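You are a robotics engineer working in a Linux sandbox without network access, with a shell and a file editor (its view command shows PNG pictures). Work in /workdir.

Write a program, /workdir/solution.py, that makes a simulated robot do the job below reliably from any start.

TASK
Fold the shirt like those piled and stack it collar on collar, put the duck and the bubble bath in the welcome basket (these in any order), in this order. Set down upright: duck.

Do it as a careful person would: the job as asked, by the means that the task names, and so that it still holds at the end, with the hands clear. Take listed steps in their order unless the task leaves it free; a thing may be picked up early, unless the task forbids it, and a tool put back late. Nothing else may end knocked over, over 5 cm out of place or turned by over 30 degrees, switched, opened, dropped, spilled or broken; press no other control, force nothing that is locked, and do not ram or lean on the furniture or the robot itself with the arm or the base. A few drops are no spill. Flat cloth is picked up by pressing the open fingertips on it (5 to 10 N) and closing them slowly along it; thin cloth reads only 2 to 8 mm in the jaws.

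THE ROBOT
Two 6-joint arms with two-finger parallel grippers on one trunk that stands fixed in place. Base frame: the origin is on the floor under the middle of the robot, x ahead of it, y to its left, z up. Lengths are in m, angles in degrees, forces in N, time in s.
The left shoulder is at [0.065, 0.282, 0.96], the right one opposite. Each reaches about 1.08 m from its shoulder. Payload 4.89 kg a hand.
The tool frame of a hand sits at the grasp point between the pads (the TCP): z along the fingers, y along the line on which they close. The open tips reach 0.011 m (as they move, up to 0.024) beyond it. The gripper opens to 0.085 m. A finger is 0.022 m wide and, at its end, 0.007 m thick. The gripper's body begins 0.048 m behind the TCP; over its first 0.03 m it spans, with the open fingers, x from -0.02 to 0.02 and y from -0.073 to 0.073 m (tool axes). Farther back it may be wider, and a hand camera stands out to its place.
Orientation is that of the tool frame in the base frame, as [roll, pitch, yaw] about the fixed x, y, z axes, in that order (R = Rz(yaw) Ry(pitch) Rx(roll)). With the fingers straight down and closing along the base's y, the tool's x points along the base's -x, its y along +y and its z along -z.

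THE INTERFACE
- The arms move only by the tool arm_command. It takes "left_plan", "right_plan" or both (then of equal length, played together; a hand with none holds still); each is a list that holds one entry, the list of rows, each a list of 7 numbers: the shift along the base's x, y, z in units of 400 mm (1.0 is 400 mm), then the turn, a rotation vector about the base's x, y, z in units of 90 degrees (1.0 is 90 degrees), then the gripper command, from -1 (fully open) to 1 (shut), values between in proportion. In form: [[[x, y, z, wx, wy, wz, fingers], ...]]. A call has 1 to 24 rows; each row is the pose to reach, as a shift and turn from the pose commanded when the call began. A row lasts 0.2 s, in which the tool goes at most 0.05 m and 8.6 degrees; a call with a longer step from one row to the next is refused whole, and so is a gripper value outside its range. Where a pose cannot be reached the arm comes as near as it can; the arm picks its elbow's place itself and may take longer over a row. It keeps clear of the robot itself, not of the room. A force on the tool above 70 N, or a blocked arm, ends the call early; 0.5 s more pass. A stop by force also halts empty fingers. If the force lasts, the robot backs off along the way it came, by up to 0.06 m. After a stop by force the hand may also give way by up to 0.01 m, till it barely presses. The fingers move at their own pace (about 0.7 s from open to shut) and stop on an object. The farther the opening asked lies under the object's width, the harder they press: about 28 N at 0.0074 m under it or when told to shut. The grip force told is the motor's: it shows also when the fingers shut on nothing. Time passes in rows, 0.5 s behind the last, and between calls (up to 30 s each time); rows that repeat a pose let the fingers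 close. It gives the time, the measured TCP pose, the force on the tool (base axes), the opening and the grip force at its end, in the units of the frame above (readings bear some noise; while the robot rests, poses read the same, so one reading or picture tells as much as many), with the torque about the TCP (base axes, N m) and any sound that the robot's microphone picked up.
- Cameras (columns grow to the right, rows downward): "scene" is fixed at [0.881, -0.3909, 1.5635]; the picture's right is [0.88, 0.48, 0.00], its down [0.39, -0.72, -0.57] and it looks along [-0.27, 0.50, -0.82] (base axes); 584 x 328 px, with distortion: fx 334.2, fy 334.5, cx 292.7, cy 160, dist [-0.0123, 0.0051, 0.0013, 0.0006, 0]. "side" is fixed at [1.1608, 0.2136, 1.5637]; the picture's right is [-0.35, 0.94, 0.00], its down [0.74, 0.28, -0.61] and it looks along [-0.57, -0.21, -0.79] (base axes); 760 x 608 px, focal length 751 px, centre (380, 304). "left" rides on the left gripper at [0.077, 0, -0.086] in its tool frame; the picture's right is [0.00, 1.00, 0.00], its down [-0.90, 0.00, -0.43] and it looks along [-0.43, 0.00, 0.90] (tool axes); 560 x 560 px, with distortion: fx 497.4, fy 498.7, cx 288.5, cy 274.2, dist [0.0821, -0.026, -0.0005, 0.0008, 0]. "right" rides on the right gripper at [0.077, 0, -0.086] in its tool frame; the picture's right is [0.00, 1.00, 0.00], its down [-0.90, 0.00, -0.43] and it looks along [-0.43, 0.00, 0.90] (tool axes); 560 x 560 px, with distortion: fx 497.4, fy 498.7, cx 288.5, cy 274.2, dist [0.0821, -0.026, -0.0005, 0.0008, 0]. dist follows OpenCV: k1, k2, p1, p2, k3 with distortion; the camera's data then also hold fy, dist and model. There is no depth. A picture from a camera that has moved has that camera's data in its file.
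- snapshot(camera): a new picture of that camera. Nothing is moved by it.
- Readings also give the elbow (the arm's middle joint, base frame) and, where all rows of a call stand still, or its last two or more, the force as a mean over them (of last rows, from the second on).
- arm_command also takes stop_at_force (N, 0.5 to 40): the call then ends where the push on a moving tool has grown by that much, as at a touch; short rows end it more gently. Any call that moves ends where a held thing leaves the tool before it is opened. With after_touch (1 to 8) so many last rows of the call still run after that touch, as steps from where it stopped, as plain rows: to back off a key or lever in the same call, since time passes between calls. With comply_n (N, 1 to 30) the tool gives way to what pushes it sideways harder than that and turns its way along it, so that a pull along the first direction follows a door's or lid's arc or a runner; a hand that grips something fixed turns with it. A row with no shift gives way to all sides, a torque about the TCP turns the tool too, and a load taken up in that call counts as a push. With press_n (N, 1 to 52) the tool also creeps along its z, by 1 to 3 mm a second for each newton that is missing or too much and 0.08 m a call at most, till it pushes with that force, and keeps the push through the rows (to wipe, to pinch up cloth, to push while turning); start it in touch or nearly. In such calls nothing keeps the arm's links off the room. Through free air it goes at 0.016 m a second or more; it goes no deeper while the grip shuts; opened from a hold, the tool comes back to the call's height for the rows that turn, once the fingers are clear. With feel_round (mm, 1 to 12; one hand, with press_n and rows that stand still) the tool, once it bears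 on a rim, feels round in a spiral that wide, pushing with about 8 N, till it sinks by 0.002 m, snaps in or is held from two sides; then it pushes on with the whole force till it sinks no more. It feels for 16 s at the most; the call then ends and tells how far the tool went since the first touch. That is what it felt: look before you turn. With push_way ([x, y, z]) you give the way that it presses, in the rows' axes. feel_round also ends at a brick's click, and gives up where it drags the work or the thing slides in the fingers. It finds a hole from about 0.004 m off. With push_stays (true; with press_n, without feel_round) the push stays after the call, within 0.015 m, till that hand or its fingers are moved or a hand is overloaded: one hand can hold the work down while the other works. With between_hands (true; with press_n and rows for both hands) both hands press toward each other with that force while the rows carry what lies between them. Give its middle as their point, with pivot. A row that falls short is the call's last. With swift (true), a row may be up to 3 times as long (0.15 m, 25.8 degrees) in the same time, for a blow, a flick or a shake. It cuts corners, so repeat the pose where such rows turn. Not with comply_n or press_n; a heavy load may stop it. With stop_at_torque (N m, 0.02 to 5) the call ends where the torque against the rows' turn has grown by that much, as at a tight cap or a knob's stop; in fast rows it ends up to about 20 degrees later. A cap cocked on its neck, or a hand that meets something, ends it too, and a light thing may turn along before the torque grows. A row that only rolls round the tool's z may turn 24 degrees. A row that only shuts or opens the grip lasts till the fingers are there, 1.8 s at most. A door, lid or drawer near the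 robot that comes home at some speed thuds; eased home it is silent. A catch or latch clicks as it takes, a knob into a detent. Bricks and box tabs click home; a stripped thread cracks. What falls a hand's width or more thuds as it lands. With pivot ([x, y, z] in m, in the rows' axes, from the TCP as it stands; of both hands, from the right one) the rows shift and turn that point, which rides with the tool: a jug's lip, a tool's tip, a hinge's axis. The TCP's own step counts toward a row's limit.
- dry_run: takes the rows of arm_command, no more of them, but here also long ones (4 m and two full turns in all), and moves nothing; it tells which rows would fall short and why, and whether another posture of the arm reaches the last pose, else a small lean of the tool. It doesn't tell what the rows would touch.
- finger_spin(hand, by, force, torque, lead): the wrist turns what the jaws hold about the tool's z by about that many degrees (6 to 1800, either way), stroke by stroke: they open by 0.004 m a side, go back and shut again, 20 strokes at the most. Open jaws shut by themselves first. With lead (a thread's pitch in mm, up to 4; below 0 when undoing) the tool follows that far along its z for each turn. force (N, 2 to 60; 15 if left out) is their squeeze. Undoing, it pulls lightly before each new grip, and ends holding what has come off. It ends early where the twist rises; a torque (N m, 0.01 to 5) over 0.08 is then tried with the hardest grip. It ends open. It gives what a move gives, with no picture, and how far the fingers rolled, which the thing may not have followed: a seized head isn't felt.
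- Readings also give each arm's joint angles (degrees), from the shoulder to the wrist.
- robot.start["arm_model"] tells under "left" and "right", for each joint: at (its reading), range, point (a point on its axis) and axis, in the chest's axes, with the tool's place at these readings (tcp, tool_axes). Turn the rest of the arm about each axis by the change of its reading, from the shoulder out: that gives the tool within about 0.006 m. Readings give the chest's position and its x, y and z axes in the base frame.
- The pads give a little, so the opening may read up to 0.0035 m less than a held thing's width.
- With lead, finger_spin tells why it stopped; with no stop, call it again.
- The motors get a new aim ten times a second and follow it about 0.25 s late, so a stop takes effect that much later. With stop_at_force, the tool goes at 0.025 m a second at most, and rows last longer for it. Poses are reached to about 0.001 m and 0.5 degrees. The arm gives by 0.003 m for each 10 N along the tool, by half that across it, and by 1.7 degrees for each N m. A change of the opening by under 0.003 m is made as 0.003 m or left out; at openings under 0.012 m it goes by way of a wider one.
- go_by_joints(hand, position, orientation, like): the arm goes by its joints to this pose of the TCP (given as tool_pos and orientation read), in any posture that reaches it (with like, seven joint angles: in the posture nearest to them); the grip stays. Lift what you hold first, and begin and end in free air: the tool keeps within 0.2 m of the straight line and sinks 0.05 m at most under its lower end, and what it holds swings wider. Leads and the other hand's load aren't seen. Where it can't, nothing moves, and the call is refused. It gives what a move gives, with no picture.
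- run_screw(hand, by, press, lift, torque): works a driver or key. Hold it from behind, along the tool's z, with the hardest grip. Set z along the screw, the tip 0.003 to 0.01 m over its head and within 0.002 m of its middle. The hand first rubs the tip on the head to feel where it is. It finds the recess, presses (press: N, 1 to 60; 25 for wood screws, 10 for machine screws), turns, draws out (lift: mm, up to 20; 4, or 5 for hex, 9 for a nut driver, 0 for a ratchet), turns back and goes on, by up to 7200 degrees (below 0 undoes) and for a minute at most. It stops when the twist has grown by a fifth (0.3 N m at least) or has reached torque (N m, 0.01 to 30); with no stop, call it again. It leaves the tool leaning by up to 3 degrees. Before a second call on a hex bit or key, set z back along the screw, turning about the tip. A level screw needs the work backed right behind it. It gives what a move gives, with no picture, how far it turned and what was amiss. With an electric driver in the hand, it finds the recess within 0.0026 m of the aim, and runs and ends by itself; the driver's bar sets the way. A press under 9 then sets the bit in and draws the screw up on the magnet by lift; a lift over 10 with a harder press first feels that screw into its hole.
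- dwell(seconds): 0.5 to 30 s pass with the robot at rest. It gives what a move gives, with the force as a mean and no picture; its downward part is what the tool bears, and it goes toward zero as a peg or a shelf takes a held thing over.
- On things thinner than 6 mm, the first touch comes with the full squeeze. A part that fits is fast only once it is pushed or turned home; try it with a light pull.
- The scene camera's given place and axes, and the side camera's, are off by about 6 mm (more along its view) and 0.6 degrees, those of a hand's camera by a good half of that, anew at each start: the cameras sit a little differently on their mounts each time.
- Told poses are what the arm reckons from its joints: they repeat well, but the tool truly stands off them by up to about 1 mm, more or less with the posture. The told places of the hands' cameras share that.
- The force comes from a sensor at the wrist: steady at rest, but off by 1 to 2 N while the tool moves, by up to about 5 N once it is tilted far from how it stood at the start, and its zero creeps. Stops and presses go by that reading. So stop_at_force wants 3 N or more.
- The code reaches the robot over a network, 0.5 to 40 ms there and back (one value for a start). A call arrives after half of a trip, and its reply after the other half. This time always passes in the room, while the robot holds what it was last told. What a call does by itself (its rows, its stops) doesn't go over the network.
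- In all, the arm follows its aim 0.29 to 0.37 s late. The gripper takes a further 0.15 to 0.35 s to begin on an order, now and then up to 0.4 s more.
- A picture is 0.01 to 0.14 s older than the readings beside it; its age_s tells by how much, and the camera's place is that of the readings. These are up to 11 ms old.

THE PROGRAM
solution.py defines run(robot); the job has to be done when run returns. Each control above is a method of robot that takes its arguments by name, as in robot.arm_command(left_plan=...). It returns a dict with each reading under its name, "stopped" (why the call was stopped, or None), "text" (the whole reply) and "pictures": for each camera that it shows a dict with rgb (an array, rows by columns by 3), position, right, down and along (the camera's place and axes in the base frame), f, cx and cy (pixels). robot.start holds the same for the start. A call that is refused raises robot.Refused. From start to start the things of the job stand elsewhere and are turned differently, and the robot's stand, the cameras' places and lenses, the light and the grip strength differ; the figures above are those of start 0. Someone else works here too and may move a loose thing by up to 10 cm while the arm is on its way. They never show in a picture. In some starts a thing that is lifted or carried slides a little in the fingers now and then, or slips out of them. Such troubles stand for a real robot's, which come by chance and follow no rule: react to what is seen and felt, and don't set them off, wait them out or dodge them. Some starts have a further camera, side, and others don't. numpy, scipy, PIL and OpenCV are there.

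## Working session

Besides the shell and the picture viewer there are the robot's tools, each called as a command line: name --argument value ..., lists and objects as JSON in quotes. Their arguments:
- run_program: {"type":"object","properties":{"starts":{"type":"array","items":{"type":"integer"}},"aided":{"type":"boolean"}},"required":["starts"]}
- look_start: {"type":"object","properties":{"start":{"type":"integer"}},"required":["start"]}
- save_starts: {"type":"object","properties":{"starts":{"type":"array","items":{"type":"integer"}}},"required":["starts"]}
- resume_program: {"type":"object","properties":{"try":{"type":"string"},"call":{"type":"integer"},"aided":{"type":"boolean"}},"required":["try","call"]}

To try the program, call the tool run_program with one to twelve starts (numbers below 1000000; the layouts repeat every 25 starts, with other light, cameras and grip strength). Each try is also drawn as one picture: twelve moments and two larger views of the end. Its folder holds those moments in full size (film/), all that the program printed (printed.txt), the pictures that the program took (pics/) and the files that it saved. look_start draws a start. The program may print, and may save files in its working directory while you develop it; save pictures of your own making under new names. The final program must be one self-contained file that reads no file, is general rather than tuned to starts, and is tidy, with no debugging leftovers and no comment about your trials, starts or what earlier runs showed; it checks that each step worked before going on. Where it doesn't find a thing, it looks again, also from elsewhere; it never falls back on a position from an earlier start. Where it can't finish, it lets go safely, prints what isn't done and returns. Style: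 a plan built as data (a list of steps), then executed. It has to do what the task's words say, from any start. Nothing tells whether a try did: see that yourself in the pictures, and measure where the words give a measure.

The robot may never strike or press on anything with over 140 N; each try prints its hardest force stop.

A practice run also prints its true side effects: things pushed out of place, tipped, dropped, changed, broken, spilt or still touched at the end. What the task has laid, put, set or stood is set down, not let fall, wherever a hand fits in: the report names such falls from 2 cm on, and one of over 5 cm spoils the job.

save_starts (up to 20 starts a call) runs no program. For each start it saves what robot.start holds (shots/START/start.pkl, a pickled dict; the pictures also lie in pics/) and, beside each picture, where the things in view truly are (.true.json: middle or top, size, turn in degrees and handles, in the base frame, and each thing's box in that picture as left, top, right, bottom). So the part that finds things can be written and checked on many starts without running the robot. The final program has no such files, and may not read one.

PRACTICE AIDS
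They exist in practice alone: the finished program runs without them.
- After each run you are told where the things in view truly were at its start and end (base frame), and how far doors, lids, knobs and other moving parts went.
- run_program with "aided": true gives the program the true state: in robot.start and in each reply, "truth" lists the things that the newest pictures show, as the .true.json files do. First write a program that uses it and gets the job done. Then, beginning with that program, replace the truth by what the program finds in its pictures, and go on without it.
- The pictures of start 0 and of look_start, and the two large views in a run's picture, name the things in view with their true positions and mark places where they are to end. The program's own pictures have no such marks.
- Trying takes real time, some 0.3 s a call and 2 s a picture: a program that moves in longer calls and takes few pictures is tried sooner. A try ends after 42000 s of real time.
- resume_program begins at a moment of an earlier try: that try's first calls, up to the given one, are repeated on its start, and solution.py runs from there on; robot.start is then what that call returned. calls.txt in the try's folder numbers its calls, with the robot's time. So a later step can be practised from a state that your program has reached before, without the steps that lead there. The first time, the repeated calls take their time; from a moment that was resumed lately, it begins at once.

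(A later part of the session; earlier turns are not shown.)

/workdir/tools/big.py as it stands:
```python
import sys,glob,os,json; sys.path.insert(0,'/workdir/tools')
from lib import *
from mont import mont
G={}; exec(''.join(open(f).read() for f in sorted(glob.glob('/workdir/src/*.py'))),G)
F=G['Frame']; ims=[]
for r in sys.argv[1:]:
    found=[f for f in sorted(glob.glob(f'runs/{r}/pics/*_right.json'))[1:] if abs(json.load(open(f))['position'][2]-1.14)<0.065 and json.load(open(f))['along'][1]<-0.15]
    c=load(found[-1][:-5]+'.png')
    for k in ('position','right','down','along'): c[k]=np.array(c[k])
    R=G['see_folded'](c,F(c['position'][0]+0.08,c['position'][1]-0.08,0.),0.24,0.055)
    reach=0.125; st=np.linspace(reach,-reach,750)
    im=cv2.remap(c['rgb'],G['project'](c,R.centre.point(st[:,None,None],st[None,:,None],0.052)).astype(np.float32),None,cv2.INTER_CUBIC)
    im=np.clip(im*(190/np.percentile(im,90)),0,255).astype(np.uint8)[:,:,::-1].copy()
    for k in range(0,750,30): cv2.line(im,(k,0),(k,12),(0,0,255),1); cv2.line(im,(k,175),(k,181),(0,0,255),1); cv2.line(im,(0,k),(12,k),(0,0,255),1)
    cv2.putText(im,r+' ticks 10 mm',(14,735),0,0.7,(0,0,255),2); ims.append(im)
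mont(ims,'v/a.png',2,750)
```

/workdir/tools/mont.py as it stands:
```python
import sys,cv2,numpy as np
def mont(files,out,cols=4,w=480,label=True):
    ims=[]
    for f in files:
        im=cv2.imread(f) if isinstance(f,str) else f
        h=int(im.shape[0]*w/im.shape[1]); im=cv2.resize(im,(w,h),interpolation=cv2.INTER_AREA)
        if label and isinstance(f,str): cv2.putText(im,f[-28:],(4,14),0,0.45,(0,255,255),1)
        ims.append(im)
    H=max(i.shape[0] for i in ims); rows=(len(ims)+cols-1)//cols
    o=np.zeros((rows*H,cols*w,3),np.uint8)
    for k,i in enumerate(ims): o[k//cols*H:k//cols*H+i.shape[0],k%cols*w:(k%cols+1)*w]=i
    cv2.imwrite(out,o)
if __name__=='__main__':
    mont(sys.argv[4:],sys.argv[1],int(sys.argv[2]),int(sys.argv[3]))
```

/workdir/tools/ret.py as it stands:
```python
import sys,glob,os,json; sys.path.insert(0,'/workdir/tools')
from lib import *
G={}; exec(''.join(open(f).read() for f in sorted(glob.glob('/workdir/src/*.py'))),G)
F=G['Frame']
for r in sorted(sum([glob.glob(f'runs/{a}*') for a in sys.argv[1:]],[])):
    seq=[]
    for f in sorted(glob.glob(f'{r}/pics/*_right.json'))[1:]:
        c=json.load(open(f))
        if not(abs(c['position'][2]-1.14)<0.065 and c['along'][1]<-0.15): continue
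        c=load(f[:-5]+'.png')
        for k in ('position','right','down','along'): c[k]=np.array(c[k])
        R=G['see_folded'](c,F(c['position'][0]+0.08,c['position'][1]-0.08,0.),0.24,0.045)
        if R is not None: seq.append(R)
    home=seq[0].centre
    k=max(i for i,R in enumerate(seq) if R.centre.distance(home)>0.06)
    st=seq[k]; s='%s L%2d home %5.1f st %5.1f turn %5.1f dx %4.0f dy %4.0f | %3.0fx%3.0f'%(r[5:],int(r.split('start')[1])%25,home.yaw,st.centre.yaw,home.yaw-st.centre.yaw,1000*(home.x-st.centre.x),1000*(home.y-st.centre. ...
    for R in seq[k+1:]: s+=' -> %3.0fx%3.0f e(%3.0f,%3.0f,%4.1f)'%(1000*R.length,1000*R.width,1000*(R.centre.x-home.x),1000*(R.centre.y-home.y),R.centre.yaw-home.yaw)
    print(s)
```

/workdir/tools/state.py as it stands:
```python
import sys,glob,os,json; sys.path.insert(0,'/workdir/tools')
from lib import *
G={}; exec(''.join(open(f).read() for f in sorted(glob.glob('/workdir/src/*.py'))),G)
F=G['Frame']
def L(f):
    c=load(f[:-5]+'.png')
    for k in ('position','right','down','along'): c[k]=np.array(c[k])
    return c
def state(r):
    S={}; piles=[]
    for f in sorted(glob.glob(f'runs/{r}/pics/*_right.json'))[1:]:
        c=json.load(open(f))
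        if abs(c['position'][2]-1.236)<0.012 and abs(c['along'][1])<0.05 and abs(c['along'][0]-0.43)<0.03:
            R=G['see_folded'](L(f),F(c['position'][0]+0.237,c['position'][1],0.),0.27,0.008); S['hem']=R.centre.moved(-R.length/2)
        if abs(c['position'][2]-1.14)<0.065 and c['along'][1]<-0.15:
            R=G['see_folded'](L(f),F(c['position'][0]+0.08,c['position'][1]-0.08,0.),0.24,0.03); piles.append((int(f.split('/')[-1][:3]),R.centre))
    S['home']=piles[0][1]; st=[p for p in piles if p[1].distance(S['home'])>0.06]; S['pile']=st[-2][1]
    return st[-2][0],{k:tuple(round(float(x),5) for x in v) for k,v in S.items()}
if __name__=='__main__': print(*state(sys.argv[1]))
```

run_program --starts '[6025,6026,6029,6031,6032,6036,6039,6040,6041,6043,6045,6049]'

```text
start 6025: the program ran to its end; ended at 243 s after 161 calls; force stops 0; side effects: none; picture: runs/048_start6025/film.png
truly, at the start (base frame, m): blue sleep shirt middle [0.845, -0.185, 0.742], its own corners (two of the hem, then the upper outer ends) [[0.635, -0.041, 0.742], [0.645, -0.342, 0.743], [0.954, -0.411, 0.743], [0.938, 0.049, 0.743]], the middle of its top edge [1.025, -0.179, 0.742], 100% lying open; duck middle [0.782, 0.018, 0.767], turned -137.0 degrees; welcome basket top [0.85, 0.215, 0.747], turned 0.0 degrees; bubble bath middle [0.705, 0.211, 0.786], turned -12.0 degrees; welcome basket middle [0.85, 0.215, 0.775], turned 0.0 degrees; folded blue sleep shirt middle [0.756, -0.498, 0.77], turned -86.0 degrees; folded blue sleep shirt middle [0.763, -0.503, 0.75], turned -88.0 degrees
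truly, at the end (base frame, m): blue sleep shirt middle [0.734, -0.491, 0.795], its own corners (two of the hem, then the upper outer ends) [[0.814, -0.454, 0.796], [0.819, -0.537, 0.785], [0.779, -0.484, 0.793], [0.777, -0.537, 0.799]], the middle of its top edge [0.839, -0.482, 0.782], 28% lying open; duck middle [0.871, 0.193, 0.774], turned -140.0 degrees; welcome basket top [0.85, 0.215, 0.747], turned 0.0 degrees; bubble bath middle [0.823, 0.251, 0.793], turned -70.0 degrees
The shirt is on its pile; the duck and the bubble bath are in the basket.

start 6026: the program ran to its end; ended at 223 s after 135 calls; force stops 0; side effects: none; picture: runs/048_start6026/film.png
truly, at the start (base frame, m): blue sleep shirt middle [0.895, -0.335, 0.742], its own corners (two of the hem, then the upper outer ends) [[0.685, -0.191, 0.742], [0.695, -0.492, 0.743], [1.004, -0.561, 0.743], [0.988, -0.101, 0.743]], the middle of its top edge [1.075, -0.329, 0.742], 100% lying open; duck middle [0.736, 0.114, 0.767], turned -62.0 degrees; welcome basket top [0.9, 0.065, 0.747], turned 0.0 degrees; bubble bath middle [0.719, 0.004, 0.786], turned 97.0 degrees
truly, at the end (base frame, m): blue sleep shirt middle [0.776, -0.654, 0.795], its own corners (two of the hem, then the upper outer ends) [[0.85, -0.624, 0.797], [0.856, -0.69, 0.79], [0.829, -0.662, 0.787], [0.826, -0.686, 0.796]], the middle of its top edge [0.878, -0.633, 0.782], 29% lying open; duck middle [0.917, 0.039, 0.774], turned -145.0 degrees; welcome basket top [0.9, 0.065, 0.747], turned 0.0 degrees; bubble bath middle [0.879, 0.1, 0.793], turned 31.0 degrees
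The shirt is on its pile; the duck and the bubble bath are in the basket.

start 6029: the program ran to its end; ended at 260 s after 162 calls; force stops 0; side effects: none; picture: runs/048_start6029/film.png
truly, at the start (base frame, m): blue sleep shirt middle [0.845, -0.185, 0.742], its own corners (two of the hem, then the upper outer ends) [[0.635, -0.041, 0.742], [0.645, -0.342, 0.743], [0.954, -0.411, 0.743], [0.938, 0.049, 0.743]], the middle of its top edge [1.025, -0.179, 0.742], 100% lying open; duck middle [0.687, 0.175, 0.767], turned -14.0 degrees; welcome basket top [0.85, 0.215, 0.747], turned 0.0 degrees; bubble bath middle [0.836, 0.065, 0.786], turned 2.0 degrees; welcome basket middle [0.85, 0.215, 0.775], turned 0.0 degrees; folded blue sleep shirt middle [0.846, -0.534, 0.77], turned -91.0 degrees; folded blue sleep shirt middle [0.852, -0.541, 0.75], turned -93.0 degrees
truly, at the end (base frame, m): blue sleep shirt middle [0.82, -0.533, 0.794], its own corners (two of the hem, then the upper outer ends) [[0.901, -0.509, 0.791], [0.898, -0.577, 0.789], [0.873, -0.558, 0.79], [0.859, -0.574, 0.801]], the middle of its top edge [0.925, -0.531, 0.782], 27% lying open; duck middle [0.865, 0.193, 0.774], turned -96.0 degrees; welcome basket top [0.85, 0.215, 0.747], turned 0.0 degrees; bubble bath middle [0.82, 0.248, 0.793], turned -126.0 degrees
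The shirt is on its pile; the duck and the bubble bath are in the basket.

start 6031: the program ran to its end; ended at 267 s after 159 calls; force stops 0; side effects: none; picture: runs/048_start6031/film.png
truly, at the start (base frame, m): blue sleep shirt middle [0.895, -0.285, 0.742], its own corners (two of the hem, then the upper outer ends) [[0.685, -0.141, 0.742], [0.695, -0.442, 0.743], [1.004, -0.511, 0.743], [0.988, -0.051, 0.743]], the middle of its top edge [1.075, -0.279, 0.742], 100% lying open; duck middle [0.743, 0.021, 0.767], turned -68.0 degrees; welcome basket top [0.9, 0.115, 0.747], turned 0.0 degrees; bubble bath middle [0.715, 0.182, 0.786], turned -29.0 degrees
truly, at the end (base frame, m): blue sleep shirt middle [0.798, -0.624, 0.795], its own corners (two of the hem, then the upper outer ends) [[0.877, -0.602, 0.797], [0.87, -0.671, 0.79], [0.852, -0.647, 0.789], [0.841, -0.668, 0.8]], the middle of its top edge [0.902, -0.614, 0.784], 29% lying open; duck middle [0.918, 0.092, 0.774], turned -145.0 degrees; welcome basket top [0.9, 0.115, 0.747], turned 0.0 degrees; bubble bath middle [0.876, 0.154, 0.793], turned -92.0 degrees
The shirt is on its pile; the duck and the bubble bath are in the basket.

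start 6032: the program ran to its end; ended at 254 s after 159 calls; force stops 0; side effects: none; picture: runs/048_start6032/film.png
truly, at the start (base frame, m): blue sleep shirt middle [0.845, -0.135, 0.742], its own corners (two of the hem, then the upper outer ends) [[0.635, 0.009, 0.742], [0.645, -0.292, 0.743], [0.954, -0.361, 0.743], [0.938, 0.099, 0.743]], the middle of its top edge [1.025, -0.129, 0.742], 100% lying open; duck middle [0.663, 0.054, 0.767], turned 88.0 degrees; welcome basket top [0.85, 0.265, 0.747], turned 0.0 degrees; bubble bath middle [0.698, 0.345, 0.786], turned 85.0 degrees; welcome basket middle [0.85, 0.265, 0.775], turned 0.0 degrees
truly, at the end (base frame, m): blue sleep shirt middle [0.794, -0.51, 0.794], its own corners (two of the hem, then the upper outer ends) [[0.867, -0.469, 0.797], [0.886, -0.547, 0.788], [0.834, -0.505, 0.785], [0.852, -0.543, 0.793]], the middle of its top edge [0.883, -0.461, 0.782], 29% lying open; duck middle [0.873, 0.237, 0.774], turned 53.0 degrees; welcome basket top [0.85, 0.265, 0.747], turned 0.0 degrees; bubble bath middle [0.819, 0.292, 0.793], turned 25.0 degrees
The shirt is on its pile; the duck and the bubble bath are in the basket.

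start 6036: the program ran to its end; ended at 253 s after 161 calls; force stops 0; side effects: none; picture: runs/048_start6036/film.png
truly, at the start (base frame, m): blue sleep shirt middle [0.895, -0.285, 0.742], its own corners (two of the hem, then the upper outer ends) [[0.685, -0.141, 0.742], [0.695, -0.442, 0.743], [1.004, -0.511, 0.743], [0.988, -0.051, 0.743]], the middle of its top edge [1.075, -0.279, 0.742], 100% lying open; duck middle [0.715, -0.027, 0.767], turned 94.0 degrees; welcome basket top [0.9, 0.115, 0.747], turned 0.0 degrees; bubble bath middle [0.702, 0.166, 0.786], turned 139.0 degrees; welcome basket middle [0.9, 0.115, 0.775], turned 0.0 degrees
truly, at the end (base frame, m): blue sleep shirt middle [0.777, -0.631, 0.795], its own corners (two of the hem, then the upper outer ends) [[0.855, -0.589, 0.797], [0.858, -0.68, 0.79], [0.827, -0.647, 0.786], [0.832, -0.643, 0.801]], the middle of its top edge [0.874, -0.605, 0.783], 30% lying open; duck middle [0.921, 0.097, 0.774], turned 33.0 degrees; welcome basket top [0.9, 0.115, 0.747], turned 0.0 degrees; bubble bath middle [0.878, 0.158, 0.793], turned 78.0 degrees
The shirt is on its pile; the duck and the bubble bath are in the basket.

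start 6039: the program ran to its end; ended at 257 s after 159 calls; force stops 0; side effects: none; picture: runs/048_start6039/film.png
truly, at the start (base frame, m): blue sleep shirt middle [0.845, -0.185, 0.742], its own corners (two of the hem, then the upper outer ends) [[0.635, -0.041, 0.742], [0.645, -0.342, 0.743], [0.954, -0.411, 0.743], [0.938, 0.049, 0.743]], the middle of its top edge [1.025, -0.179, 0.742], 100% lying open; duck middle [0.685, 0.268, 0.767], turned -49.0 degrees; welcome basket top [0.85, 0.215, 0.747], turned 0.0 degrees; bubble bath middle [0.667, 0.0, 0.786], turned 15.0 degrees; folded blue sleep shirt middle [0.77, -0.532, 0.77], turned -71.0 degrees; folded blue sleep shirt middle [0.777, -0.532, 0.75], turned -74.0 degrees
truly, at the end (base frame, m): blue sleep shirt middle [0.745, -0.534, 0.794], its own corners (two of the hem, then the upper outer ends) [[0.807, -0.477, 0.791], [0.827, -0.56, 0.787], [0.793, -0.533, 0.785], [0.805, -0.54, 0.798]], the middle of its top edge [0.844, -0.496, 0.782], 30% lying open; duck middle [0.867, 0.196, 0.774], turned -120.0 degrees; welcome basket top [0.85, 0.215, 0.747], turned 0.0 degrees; bubble bath middle [0.821, 0.25, 0.793], turned -69.0 degrees
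The shirt is on its pile; the duck and the bubble bath are in the basket.

start 6040: the program ran to its end; ended at 225 s after 135 calls; force stops 0; side effects: none; picture: runs/048_start6040/film.png
truly, at the start (base frame, m): blue sleep shirt middle [0.895, -0.185, 0.742], its own corners (two of the hem, then the upper outer ends) [[0.685, -0.041, 0.742], [0.695, -0.342, 0.743], [1.004, -0.411, 0.743], [0.988, 0.049, 0.743]], the middle of its top edge [1.075, -0.179, 0.742], 100% lying open; duck middle [0.745, 0.24, 0.767], turned 178.0 degrees; welcome basket top [0.9, 0.215, 0.747], turned 0.0 degrees; bubble bath middle [0.721, 0.131, 0.786], turned 128.0 degrees
truly, at the end (base frame, m): blue sleep shirt middle [0.814, -0.543, 0.795], its own corners (two of the hem, then the upper outer ends) [[0.891, -0.52, 0.798], [0.886, -0.593, 0.789], [0.855, -0.535, 0.786], [0.858, -0.579, 0.792]], the middle of its top edge [0.918, -0.537, 0.783], 29% lying open; duck middle [0.911, 0.182, 0.774], turned -108.0 degrees; welcome basket top [0.9, 0.215, 0.747], turned 0.0 degrees; bubble bath middle [0.876, 0.243, 0.793], turned 70.0 degrees
The shirt is on its pile; the duck and the bubble bath are in the basket.

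start 6041: the program ran to its end; ended at 220 s after 136 calls; force stops 0; side effects: none; picture: runs/048_start6041/film.png
truly, at the start (base frame, m): blue sleep shirt middle [0.895, -0.135, 0.742], its own corners (two of the hem, then the upper outer ends) [[0.685, 0.009, 0.742], [0.695, -0.292, 0.743], [1.004, -0.361, 0.743], [0.988, 0.099, 0.743]], the middle of its top edge [1.075, -0.129, 0.742], 100% lying open; duck middle [0.749, 0.211, 0.767], turned -83.0 degrees; welcome basket top [0.9, 0.265, 0.747], turned 0.0 degrees; bubble bath middle [0.745, 0.371, 0.786], turned -9.0 degrees
truly, at the end (base frame, m): blue sleep shirt middle [0.805, -0.489, 0.795], its own corners (two of the hem, then the upper outer ends) [[0.85, -0.416, 0.794], [0.895, -0.494, 0.788], [0.861, -0.487, 0.788], [0.862, -0.503, 0.802]], the middle of its top edge [0.895, -0.437, 0.782], 29% lying open; duck middle [0.926, 0.243, 0.774], turned -135.0 degrees; welcome basket top [0.9, 0.265, 0.747], turned 0.0 degrees; bubble bath middle [0.873, 0.297, 0.793], turned -63.0 degrees
The shirt is on its pile; the duck and the bubble bath are in the basket.

start 6043: the program ran to its end; ended at 221 s after 135 calls; force stops 0; side effects: none; picture: runs/048_start6043/film.png
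truly, at the start (base frame, m): blue sleep shirt middle [0.845, -0.185, 0.742], its own corners (two of the hem, then the upper outer ends) [[0.635, -0.041, 0.742], [0.645, -0.342, 0.743], [0.954, -0.411, 0.743], [0.938, 0.049, 0.743]], the middle of its top edge [1.025, -0.179, 0.742], 100% lying open; duck middle [0.683, 0.263, 0.767], turned 123.0 degrees; welcome basket top [0.85, 0.215, 0.747], turned 0.0 degrees; bubble bath middle [0.689, 0.096, 0.786], turned -93.0 degrees; welcome basket middle [0.85, 0.215, 0.775], turned 0.0 degrees; folded blue sleep shirt middle [0.77, -0.511, 0.77], turned -90.0 degrees; folded blue sleep shirt middle [0.776, -0.517, 0.75], turned -92.0 degrees
truly, at the end (base frame, m): blue sleep shirt middle [0.75, -0.511, 0.795], its own corners (two of the hem, then the upper outer ends) [[0.822, -0.476, 0.8], [0.824, -0.588, 0.788], [0.802, -0.538, 0.794], [0.8, -0.527, 0.802]], the middle of its top edge [0.851, -0.503, 0.783], 30% lying open; duck middle [0.87, 0.192, 0.774], turned 47.0 degrees; welcome basket top [0.85, 0.215, 0.747], turned 0.0 degrees; bubble bath middle [0.823, 0.248, 0.793], turned -151.0 degrees
The shirt is on its pile; the duck and the bubble bath are in the basket.

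start 6045: the program ran to its end; ended at 233 s after 138 calls; force stops 0; side effects: none; picture: runs/048_start6045/film.png
truly, at the start (base frame, m): blue sleep shirt middle [0.845, -0.335, 0.742], its own corners (two of the hem, then the upper outer ends) [[0.635, -0.191, 0.742], [0.645, -0.492, 0.743], [0.954, -0.561, 0.743], [0.938, -0.101, 0.743]], the middle of its top edge [1.025, -0.329, 0.742], 100% lying open; duck middle [0.663, 0.153, 0.767], turned -59.0 degrees; welcome basket top [0.85, 0.065, 0.747], turned 0.0 degrees; bubble bath middle [0.688, 0.037, 0.786], turned 165.0 degrees; welcome basket middle [0.85, 0.065, 0.775], turned 0.0 degrees
truly, at the end (base frame, m): blue sleep shirt middle [0.74, -0.68, 0.796], its own corners (two of the hem, then the upper outer ends) [[0.824, -0.653, 0.789], [0.819, -0.731, 0.788], [0.789, -0.688, 0.787], [0.785, -0.721, 0.794]], the middle of its top edge [0.841, -0.674, 0.782], 28% lying open; duck middle [0.867, 0.039, 0.774], turned -145.0 degrees; welcome basket top [0.85, 0.065, 0.747], turned 0.0 degrees; bubble bath middle [0.829, 0.107, 0.793], turned 99.0 degrees
The shirt is on its pile; the duck and the bubble bath are in the basket.

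start 6049: the program ran to its end; ended at 267 s after 161 calls; force stops 0; side effects: none; picture: runs/048_start6049/film.png
truly, at the start (base frame, m): blue sleep shirt middle [0.895, -0.285, 0.742], its own corners (two of the hem, then the upper outer ends) [[0.685, -0.141, 0.742], [0.695, -0.442, 0.743], [1.004, -0.511, 0.743], [0.988, -0.051, 0.743]], the middle of its top edge [1.075, -0.279, 0.742], 100% lying open; duck middle [0.704, 0.139, 0.767], turned -126.0 degrees; welcome basket top [0.9, 0.115, 0.747], turned 0.0 degrees; bubble bath middle [0.82, -0.076, 0.786], turned 69.0 degrees; welcome basket middle [0.9, 0.115, 0.775], turned 0.0 degrees; folded blue sleep shirt middle [0.817, -0.614, 0.77], turned -87.0 degrees
truly, at the end (base frame, m): blue sleep shirt middle [0.795, -0.615, 0.796], its own corners (two of the hem, then the upper outer ends) [[0.867, -0.586, 0.8], [0.868, -0.663, 0.79], [0.841, -0.631, 0.785], [0.846, -0.634, 0.804]], the middle of its top edge [0.895, -0.602, 0.782], 28% lying open; duck middle [0.923, 0.094, 0.774], turned -137.0 degrees; welcome basket top [0.9, 0.115, 0.747], turned 0.0 degrees; bubble bath middle [0.883, 0.157, 0.793], turned 44.0 degrees
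The shirt is on its pile; the duck and the bubble bath are in the basket.
```

```bash
cd /workdir && python3 tools/taper.py 048 | tail -13 && python3 tools/ret.py 048 && python3 tools/end.py 048
```

```text
048_start6025 L 0 x 0.626 y -0.146 widths [171 166 159 150 144] taper  27 len 392
048_start6026 L 1 x 0.661 y -0.235 widths [170 170 170 163 158] taper  12 len 385
048_start6029 L 4 x 0.636 y -0.149 widths [168 169 171 164 161] taper   7 len 385
048_start6031 L 6 x 0.664 y -0.215 widths [169 170 169 161 156] taper  13 len 385
048_start6032 L 7 x 0.636 y -0.114 widths [165 171 174 165 159] taper   6 len 388
048_start6036 L11 x 0.663 y -0.216 widths [179 182 181 171 165] taper  14 len 386
048_start6039 L14 x 0.634 y -0.149 widths [171 171 172 167 162] taper   9 len 389
048_start6040 L15 x 0.661 y -0.151 widths [171 171 172 168 163] taper   8 len 386
048_start6041 L16 x 0.659 y -0.098 widths [167 170 170 161 154] taper  13 len 392
048_start6043 L18 x 0.638 y -0.152 widths [171 172 174 167 161] taper  10 len 386
048_start6045 L20 x 0.639 y -0.238 widths [170 171 171 162 156] taper  14 len 385
048_start6049 L24 x 0.663 y -0.213 widths [173 174 174 168 163] taper  10 len 395
mean [170. 171. 171. 164. 158.] sd [3.3 3.7 4.8 5.2 5.4] taper 11.9 5.2
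048_start6025 L 0 home   4.0 st  14.5 turn -10.5 dx   83 dy -144 | 208x176 -> 208x177 e( -6,  2, 3.5)
048_start6026 L 1 home   8.0 st  32.0 turn -24.0 dx   73 dy -189 | 206x183 -> 204x182 e(  0, -4, 2.0)
048_start6029 L 4 home   0.0 st  13.0 turn -13.0 dx  169 dy -174 | 207x184 -> 207x181 e( -3, -7, 0.0)
048_start6031 L 6 home   0.0 st  31.5 turn -31.5 dx  102 dy -181 | 204x183 -> 202x182 e( -8, -5, 1.5)
048_start6032 L 7 home  18.5 st  12.5 turn   6.0 dx  140 dy -197 | 204x188 -> 208x189 e( -1,-13, 1.5)
048_start6036 L11 home   6.5 st  32.0 turn -25.5 dx   65 dy -186 | 205x197 -> 204x197 e(  5, -8, 2.0)
048_start6039 L14 home  18.5 st  13.0 turn   5.5 dx  100 dy -173 | 207x199 -> 208x199 e( -7, -2, 1.0)
048_start6040 L15 home   0.0 st  21.5 turn -21.5 dx  111 dy -170 | 205x193 -> 203x191 e( -2, -8, 0.0)
048_start6041 L16 home  29.5 st  16.0 turn  13.5 dx  114 dy -176 | 210x187 -> 213x188 e(-12, -7, 3.0)
048_start6043 L18 home   0.0 st  15.0 turn -15.0 dx   99 dy -147 | 203x199 -> 203x199 e( -4, -7, 3.5)
048_start6045 L20 home   0.0 st  27.0 turn -27.0 dx   95 dy -222 | 209x184 -> 207x183 e( -8, -6, 3.0)
048_start6049 L24 home   3.0 st  31.0 turn -28.0 dx   97 dy -173 | 211x194 -> 209x193 e( -5, -5, 1.0)
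048_start6025 201x172; 048_start6026 199x177; 048_start6029 201x176; 048_start6031 196x177; 048_start6032 201x183; 048_start6036 198x192; 048_start6039 202x193; 048_start6040 198x185; 048_start6041 207x183; 048_start6043 197x194; 048_start6045 202x177; 048_start6049 203x188; 
```

View /workdir/v/a.png

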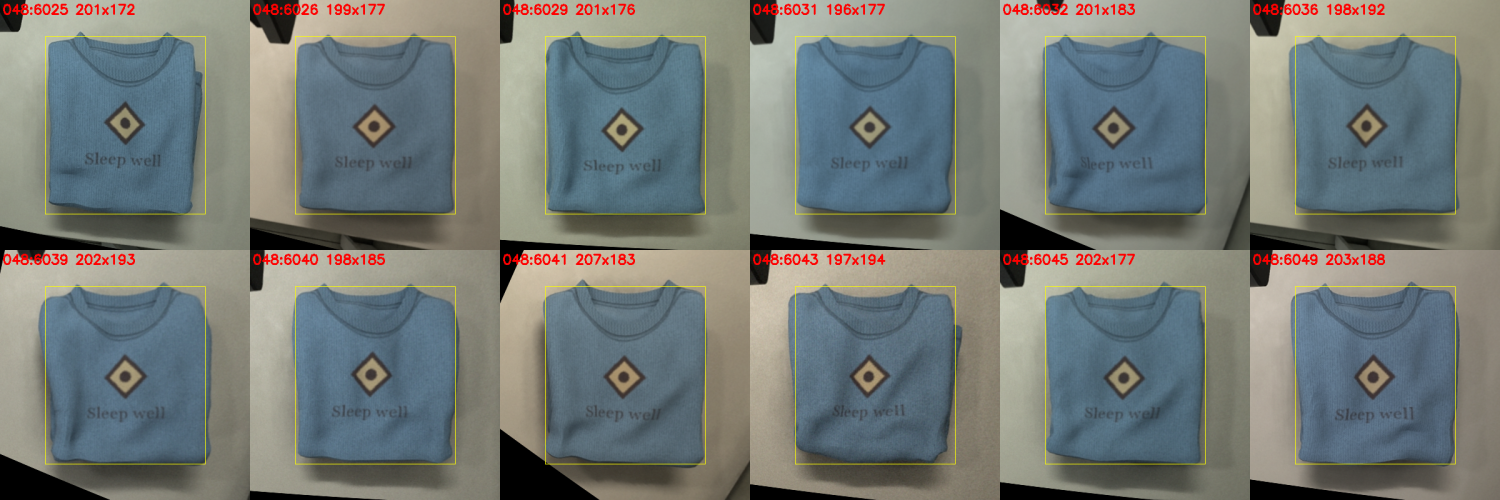

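```bash
cd /workdir && cp solution.py q/solution_048.py && python3 tools/big.py 048_start6025 048_start6043; cmp solution.py runs/048_start6025/solution.py && echo same; grep -nE "open\(|import |print\(|#" solution.py
```

```text
same
8:from collections import namedtuple
9:from contextlib import contextmanager, suppress
11:import cv2
12:import numpy as np
13:from scipy.spatial.transform import Rotation
19:CAMERA = np.array([0.077, 0., -0.086])  # in the tool frame
22:THINNEST_PINCH = 0.0015  # jaws that close farther hold no cloth
31:# ---------------------------------------------------------------- geometry
33:Pose = namedtuple('Pose', 'position rotation opening', defaults=(None, None))  # None: as it is
89:# ---------------------------------------------------------------- moving
147:        if stopped and 'left the tool' in stopped and empty:  # open fingers came off what they pressed on
198:# ---------------------------------------------------------------- seeing
271:Shirt = namedtuple('Shirt', 'hem length width')  # hem: at its middle, heading for the collar
343:# A way in which a thing can rest: how far it is tipped and toward which of its own headings, the
344:# heights of its origin and of the grip, and the yaws of the hand from its own that suit, the best first.
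346:# parts: convex point sets, each with the index of its colour (None: not looked for).
423:# ---------------------------------------------------------------- the job
463:# ---------------------------------------------------------------- the shirt
465:FOLD_LINE = 0.083  # from the middle of the shirt to where a side turns under
466:SHOULDER = 0.355  # from the hem to where the right hand takes the shirt
467:RIGHT_REACH = 1.036  # on the table, from the base of the arm
512:        # The height at which the hands turn back sets the width of the strip.
625:# ---------------------------------------------------------------- the duck and the bubble bath
627:LOW = 0.02  # how far over the table things are carried
817:            print(f'Another go at the {seen.thing.name}: {trouble}.')
857:# ---------------------------------------------------------------- the plan
859:# again_from: the action at which the work is taken up again if the step fails.
880:        print(f'Could not {name}: {trouble}.')
896:        print('The shirt is on its pile; the duck and the bubble bath are in the basket.')
900:    print('Not done: ' + '; '.join(step.name for step in PLAN[number:]) + '.')
```

View /workdir/v/a.png

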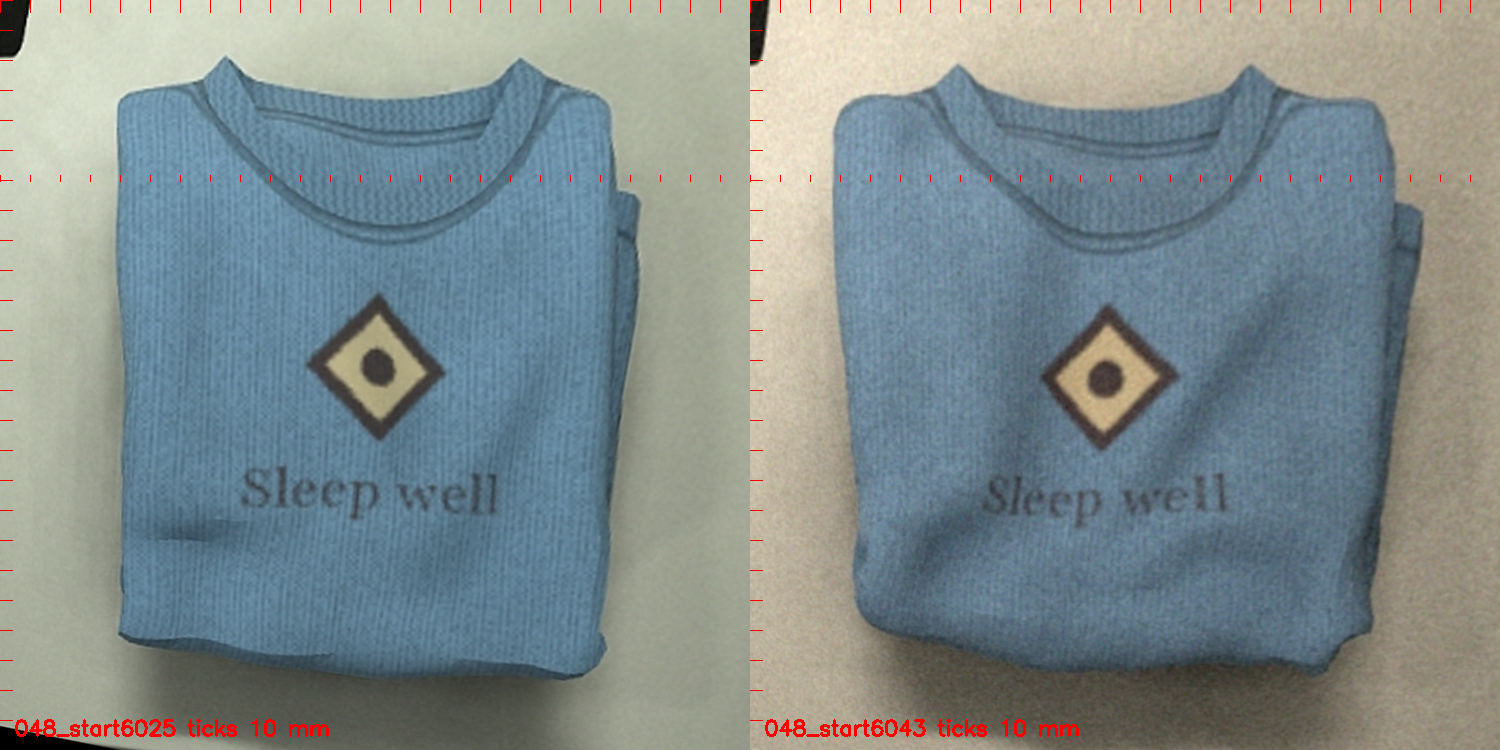

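run_program --starts '[7002,7003,7005,7008,7009,7010,7013,7017,7019,7021,7022,7023]'

```text
start 7002: the program ran to its end; ended at 271 s after 162 calls; force stops 0; side effects: none; picture: runs/049_start7002/film.png
truly, at the start (base frame, m): blue sleep shirt middle [0.895, -0.335, 0.742], its own corners (two of the hem, then the upper outer ends) [[0.685, -0.191, 0.742], [0.695, -0.492, 0.743], [1.004, -0.561, 0.743], [0.988, -0.101, 0.743]], the middle of its top edge [1.075, -0.329, 0.742], 100% lying open; duck middle [0.739, 0.105, 0.767], turned 159.0 degrees; welcome basket top [0.9, 0.065, 0.747], turned 0.0 degrees; bubble bath middle [0.756, -0.046, 0.786], turned 45.0 degrees
truly, at the end (base frame, m): blue sleep shirt middle [0.794, -0.685, 0.795], its own corners (two of the hem, then the upper outer ends) [[0.875, -0.643, 0.79], [0.859, -0.746, 0.792], [0.844, -0.696, 0.786], [0.836, -0.705, 0.793]], the middle of its top edge [0.897, -0.696, 0.782], 30% lying open; duck middle [0.918, 0.04, 0.774], turned 64.0 degrees; welcome basket top [0.9, 0.065, 0.747], turned 0.0 degrees; bubble bath middle [0.884, 0.104, 0.793], turned -23.0 degrees
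The shirt is on its pile; the duck and the bubble bath are in the basket.

start 7003: the program ran to its end; ended at 257 s after 160 calls; force stops 0; side effects: none; picture: runs/049_start7003/film.png
truly, at the start (base frame, m): blue sleep shirt middle [0.895, -0.235, 0.742], its own corners (two of the hem, then the upper outer ends) [[0.685, -0.091, 0.742], [0.695, -0.392, 0.743], [1.004, -0.461, 0.743], [0.988, -0.001, 0.743]], the middle of its top edge [1.075, -0.229, 0.742], 100% lying open; duck middle [0.742, 0.147, 0.767], turned -22.0 degrees; welcome basket top [0.9, 0.165, 0.747], turned 0.0 degrees; bubble bath middle [0.793, 0.016, 0.786], turned 163.0 degrees; welcome basket middle [0.9, 0.165, 0.775], turned 0.0 degrees
truly, at the end (base frame, m): blue sleep shirt middle [0.838, -0.572, 0.794], its own corners (two of the hem, then the upper outer ends) [[0.934, -0.572, 0.787], [0.884, -0.656, 0.787], [0.88, -0.579, 0.785], [0.849, -0.635, 0.794]], the middle of its top edge [0.937, -0.609, 0.782], 29% lying open; duck middle [0.92, 0.144, 0.774], turned -81.0 degrees; welcome basket top [0.9, 0.165, 0.747], turned 0.0 degrees; bubble bath middle [0.872, 0.195, 0.793], turned 89.0 degrees
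The shirt is on its pile; the duck and the bubble bath are in the basket.

start 7005: the program ran to its end; ended at 269 s after 162 calls; force stops 0; side effects: none; picture: runs/049_start7005/film.png
truly, at the start (base frame, m): blue sleep shirt middle [0.895, -0.235, 0.742], its own corners (two of the hem, then the upper outer ends) [[0.685, -0.091, 0.742], [0.695, -0.392, 0.743], [1.004, -0.461, 0.743], [0.988, -0.001, 0.743]], the middle of its top edge [1.075, -0.229, 0.742], 100% lying open; duck middle [0.734, 0.02, 0.767], turned 30.0 degrees; welcome basket top [0.9, 0.165, 0.747], turned 0.0 degrees; bubble bath middle [0.744, 0.195, 0.786], turned -26.0 degrees; welcome basket middle [0.9, 0.165, 0.775], turned 0.0 degrees; folded blue sleep shirt middle [0.869, -0.6, 0.77], turned -69.0 degrees
truly, at the end (base frame, m): blue sleep shirt middle [0.85, -0.6, 0.795], its own corners (two of the hem, then the upper outer ends) [[0.913, -0.54, 0.79], [0.94, -0.613, 0.788], [0.896, -0.596, 0.786], [0.908, -0.621, 0.794]], the middle of its top edge [0.946, -0.56, 0.782], 29% lying open; duck middle [0.925, 0.143, 0.774], turned 45.0 degrees; welcome basket top [0.9, 0.165, 0.747], turned 0.0 degrees; bubble bath middle [0.88, 0.205, 0.793], turned -86.0 degrees
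The shirt is on its pile; the duck and the bubble bath are in the basket.

start 7008: the program ran to its end; ended at 258 s after 164 calls; force stops 0; side effects: none; picture: runs/049_start7008/film.png
truly, at the start (base frame, m): blue sleep shirt middle [0.845, -0.235, 0.742], its own corners (two of the hem, then the upper outer ends) [[0.635, -0.091, 0.742], [0.645, -0.392, 0.743], [0.954, -0.461, 0.743], [0.938, -0.001, 0.743]], the middle of its top edge [1.025, -0.229, 0.742], 100% lying open; duck middle [0.674, 0.176, 0.767], turned 6.0 degrees; welcome basket top [0.85, 0.165, 0.747], turned 0.0 degrees; bubble bath middle [0.704, 0.006, 0.786], turned 127.0 degrees; welcome basket middle [0.85, 0.165, 0.775], turned 0.0 degrees
truly, at the end (base frame, m): blue sleep shirt middle [0.818, -0.595, 0.795], its own corners (two of the hem, then the upper outer ends) [[0.908, -0.578, 0.795], [0.873, -0.662, 0.795], [0.862, -0.612, 0.786], [0.859, -0.616, 0.805]], the middle of its top edge [0.913, -0.624, 0.782], 29% lying open; duck middle [0.875, 0.145, 0.774], turned 37.0 degrees; welcome basket top [0.85, 0.165, 0.747], turned 0.0 degrees; bubble bath middle [0.832, 0.205, 0.793], turned 37.0 degrees
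The shirt is on its pile; the duck and the bubble bath are in the basket.

start 7009: the program ran to its end; ended at 293 s after 183 calls; force stops 0; side effects: none; picture: runs/049_start7009/film.png
truly, at the start (base frame, m): blue sleep shirt middle [0.895, -0.235, 0.742], its own corners (two of the hem, then the upper outer ends) [[0.685, -0.091, 0.742], [0.695, -0.392, 0.743], [1.004, -0.461, 0.743], [0.988, -0.001, 0.743]], the middle of its top edge [1.075, -0.229, 0.742], 100% lying open; duck middle [0.75, 0.258, 0.767], turned 177.0 degrees; welcome basket top [0.9, 0.165, 0.747], turned 0.0 degrees; bubble bath middle [0.793, -0.055, 0.786], turned -92.0 degrees
truly, at the end (base frame, m): blue sleep shirt middle [0.8, -0.574, 0.795], its own corners (two of the hem, then the upper outer ends) [[0.865, -0.501, 0.79], [0.886, -0.588, 0.798], [0.842, -0.562, 0.786], [0.849, -0.585, 0.794]], the middle of its top edge [0.887, -0.519, 0.785], 29% lying open; duck middle [0.922, 0.14, 0.774], turned -134.0 degrees; welcome basket top [0.9, 0.165, 0.747], turned 0.0 degrees; bubble bath middle [0.877, 0.2, 0.793], turned -120.0 degrees
Another go at the duck: the grasp missed.
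The shirt is on its pile; the duck and the bubble bath are in the basket.

start 7010: the program ran to its end; ended at 221 s after 136 calls; force stops 0; side effects: none; picture: runs/049_start7010/film.png
truly, at the start (base frame, m): blue sleep shirt middle [0.845, -0.285, 0.742], its own corners (two of the hem, then the upper outer ends) [[0.635, -0.141, 0.742], [0.645, -0.442, 0.743], [0.954, -0.511, 0.743], [0.938, -0.051, 0.743]], the middle of its top edge [1.025, -0.279, 0.742], 100% lying open; duck middle [0.683, 0.184, 0.767], turned 112.0 degrees; welcome basket top [0.85, 0.115, 0.747], turned 0.0 degrees; bubble bath middle [0.68, 0.038, 0.786], turned 104.0 degrees; welcome basket middle [0.85, 0.115, 0.775], turned 0.0 degrees; folded blue sleep shirt middle [0.757, -0.626, 0.77], turned -72.0 degrees; folded blue sleep shirt middle [0.764, -0.627, 0.75], turned -74.0 degrees
truly, at the end (base frame, m): blue sleep shirt middle [0.738, -0.63, 0.795], its own corners (two of the hem, then the upper outer ends) [[0.802, -0.582, 0.796], [0.825, -0.649, 0.789], [0.8, -0.645, 0.789], [0.792, -0.655, 0.802]], the middle of its top edge [0.832, -0.589, 0.782], 29% lying open; duck middle [0.868, 0.093, 0.774], turned 40.0 degrees; welcome basket top [0.85, 0.115, 0.747], turned 0.0 degrees; bubble bath middle [0.828, 0.154, 0.793], turned 40.0 degrees
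The shirt is on its pile; the duck and the bubble bath are in the basket.

start 7013: the program ran to its end; ended at 283 s after 169 calls; force stops 0; side effects: none; picture: runs/049_start7013/film.png
truly, at the start (base frame, m): blue sleep shirt middle [0.895, -0.335, 0.742], its own corners (two of the hem, then the upper outer ends) [[0.685, -0.191, 0.742], [0.695, -0.492, 0.743], [1.004, -0.561, 0.743], [0.988, -0.101, 0.743]], the middle of its top edge [1.075, -0.329, 0.742], 100% lying open; duck middle [0.658, 0.085, 0.767], turned -153.0 degrees; welcome basket top [0.9, 0.065, 0.747], turned 0.0 degrees; bubble bath middle [0.725, -0.05, 0.786], turned -5.0 degrees; folded blue sleep shirt middle [0.798, -0.664, 0.77], turned -96.0 degrees
truly, at the end (base frame, m): blue sleep shirt middle [0.787, -0.66, 0.796], its own corners (two of the hem, then the upper outer ends) [[0.869, -0.631, 0.803], [0.876, -0.699, 0.792], [0.823, -0.67, 0.786], [0.821, -0.698, 0.8]], the middle of its top edge [0.883, -0.669, 0.794], 27% lying open; duck middle [0.911, 0.037, 0.774], turned -148.0 degrees; welcome basket top [0.9, 0.065, 0.747], turned 0.0 degrees; bubble bath middle [0.874, 0.098, 0.793], turned -99.0 degrees
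The shirt is on its pile; the duck and the bubble bath are in the basket.

start 7017: the program ran to its end; ended at 295 s after 185 calls; force stops 0; side effects: none; picture: runs/049_start7017/film.png
truly, at the start (base frame, m): blue sleep shirt middle [0.895, -0.285, 0.742], its own corners (two of the hem, then the upper outer ends) [[0.685, -0.141, 0.742], [0.695, -0.442, 0.743], [1.004, -0.511, 0.743], [0.988, -0.051, 0.743]], the middle of its top edge [1.075, -0.279, 0.742], 100% lying open; duck middle [0.736, 0.181, 0.767], turned -145.0 degrees; welcome basket top [0.9, 0.115, 0.747], turned 0.0 degrees; bubble bath middle [0.796, -0.027, 0.786], turned -100.0 degrees; folded blue sleep shirt middle [0.812, -0.622, 0.77], turned -109.0 degrees; folded blue sleep shirt middle [0.812, -0.631, 0.75], turned -111.0 degrees
truly, at the end (base frame, m): blue sleep shirt middle [0.793, -0.62, 0.796], its own corners (two of the hem, then the upper outer ends) [[0.875, -0.611, 0.792], [0.848, -0.685, 0.79], [0.838, -0.653, 0.788], [0.816, -0.673, 0.795]], the middle of its top edge [0.894, -0.642, 0.782], 28% lying open; duck middle [0.919, 0.097, 0.774], turned -127.0 degrees; welcome basket top [0.9, 0.115, 0.747], turned 0.0 degrees; bubble bath middle [0.879, 0.157, 0.793], turned 168.0 degrees
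Another go at the duck: the grasp missed.
The shirt is on its pile; the duck and the bubble bath are in the basket.

start 7019: the program ran to its end; ended at 223 s after 135 calls; force stops 0; side effects: none; picture: runs/049_start7019/film.png
truly, at the start (base frame, m): blue sleep shirt middle [0.845, -0.185, 0.742], its own corners (two of the hem, then the upper outer ends) [[0.635, -0.041, 0.742], [0.645, -0.342, 0.743], [0.954, -0.411, 0.743], [0.938, 0.049, 0.743]], the middle of its top edge [1.025, -0.179, 0.742], 100% lying open; duck middle [0.694, 0.272, 0.767], turned 102.0 degrees; welcome basket top [0.85, 0.215, 0.747], turned 0.0 degrees; bubble bath middle [0.656, 0.198, 0.786], turned 6.0 degrees; welcome basket middle [0.85, 0.215, 0.775], turned 0.0 degrees
truly, at the end (base frame, m): blue sleep shirt middle [0.746, -0.506, 0.794], its own corners (two of the hem, then the upper outer ends) [[0.824, -0.476, 0.798], [0.814, -0.559, 0.789], [0.792, -0.515, 0.786], [0.788, -0.538, 0.795]], the middle of its top edge [0.85, -0.495, 0.783], 29% lying open; duck middle [0.87, 0.185, 0.774], turned 33.0 degrees; welcome basket top [0.85, 0.215, 0.747], turned 0.0 degrees; bubble bath middle [0.822, 0.245, 0.793], turned -51.0 degrees
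The shirt is on its pile; the duck and the bubble bath are in the basket.

start 7021: the program ran to its end; ended at 274 s after 163 calls; force stops 0; side effects: none; picture: runs/049_start7021/film.png
truly, at the start (base frame, m): blue sleep shirt middle [0.895, -0.285, 0.742], its own corners (two of the hem, then the upper outer ends) [[0.685, -0.141, 0.742], [0.695, -0.442, 0.743], [1.004, -0.511, 0.743], [0.988, -0.051, 0.743]], the middle of its top edge [1.075, -0.279, 0.742], 100% lying open; duck middle [0.846, -0.077, 0.767], turned 127.0 degrees; welcome basket top [0.9, 0.115, 0.747], turned 0.0 degrees; bubble bath middle [0.748, 0.146, 0.786], turned 172.0 degrees
truly, at the end (base frame, m): blue sleep shirt middle [0.877, -0.629, 0.795], its own corners (two of the hem, then the upper outer ends) [[0.953, -0.595, 0.798], [0.948, -0.676, 0.788], [0.916, -0.618, 0.79], [0.924, -0.658, 0.793]], the middle of its top edge [0.979, -0.616, 0.783], 29% lying open; duck middle [0.915, 0.089, 0.774], turned 43.0 degrees; welcome basket top [0.9, 0.115, 0.747], turned 0.0 degrees; bubble bath middle [0.874, 0.152, 0.793], turned 108.0 degrees
The shirt is on its pile; the duck and the bubble bath are in the basket.

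start 7022: the program ran to its end; ended at 279 s after 163 calls; force stops 0; side effects: none; picture: runs/049_start7022/film.png
truly, at the start (base frame, m): blue sleep shirt middle [0.845, -0.285, 0.742], its own corners (two of the hem, then the upper outer ends) [[0.635, -0.141, 0.742], [0.645, -0.442, 0.743], [0.954, -0.511, 0.743], [0.938, -0.051, 0.743]], the middle of its top edge [1.025, -0.279, 0.742], 100% lying open; duck middle [0.657, 0.184, 0.767], turned -145.0 degrees; welcome basket top [0.85, 0.115, 0.747], turned 0.0 degrees; bubble bath middle [0.799, -0.059, 0.786], turned 124.0 degrees; folded blue sleep shirt middle [0.796, -0.633, 0.77], turned -107.0 degrees
truly, at the end (base frame, m): blue sleep shirt middle [0.767, -0.628, 0.794], its own corners (two of the hem, then the upper outer ends) [[0.846, -0.63, 0.796], [0.816, -0.701, 0.789], [0.817, -0.659, 0.786], [0.794, -0.683, 0.794]], the middle of its top edge [0.874, -0.645, 0.782], 30% lying open; duck middle [0.867, 0.088, 0.774], turned -149.0 degrees; welcome basket top [0.85, 0.115, 0.747], turned 0.0 degrees; bubble bath middle [0.827, 0.151, 0.793], turned 95.0 degrees
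The shirt is on its pile; the duck and the bubble bath are in the basket.

start 7023: the program ran to its end; ended at 238 s after 138 calls; force stops 0; side effects: none; picture: runs/049_start7023/film.png
truly, at the start (base frame, m): blue sleep shirt middle [0.895, -0.285, 0.742], its own corners (two of the hem, then the upper outer ends) [[0.685, -0.141, 0.742], [0.695, -0.442, 0.743], [1.004, -0.511, 0.743], [0.988, -0.051, 0.743]], the middle of its top edge [1.075, -0.279, 0.742], 100% lying open; duck middle [0.725, 0.205, 0.767], turned -166.0 degrees; welcome basket top [0.9, 0.115, 0.747], turned 0.0 degrees; bubble bath middle [0.732, 0.123, 0.786], turned -94.0 degrees; folded blue sleep shirt middle [0.863, -0.636, 0.77], turned -108.0 degrees; folded blue sleep shirt middle [0.864, -0.644, 0.75], turned -110.0 degrees
truly, at the end (base frame, m): blue sleep shirt middle [0.846, -0.629, 0.795], its own corners (two of the hem, then the upper outer ends) [[0.95, -0.614, 0.792], [0.903, -0.706, 0.791], [0.902, -0.644, 0.794], [0.861, -0.686, 0.807]], the middle of its top edge [0.941, -0.65, 0.782], 28% lying open; duck middle [0.914, 0.097, 0.774], turned -134.0 degrees; welcome basket top [0.9, 0.115, 0.747], turned 0.0 degrees; bubble bath middle [0.876, 0.157, 0.793], turned -157.0 degrees
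The shirt is on its pile; the duck and the bubble bath are in the basket.
```

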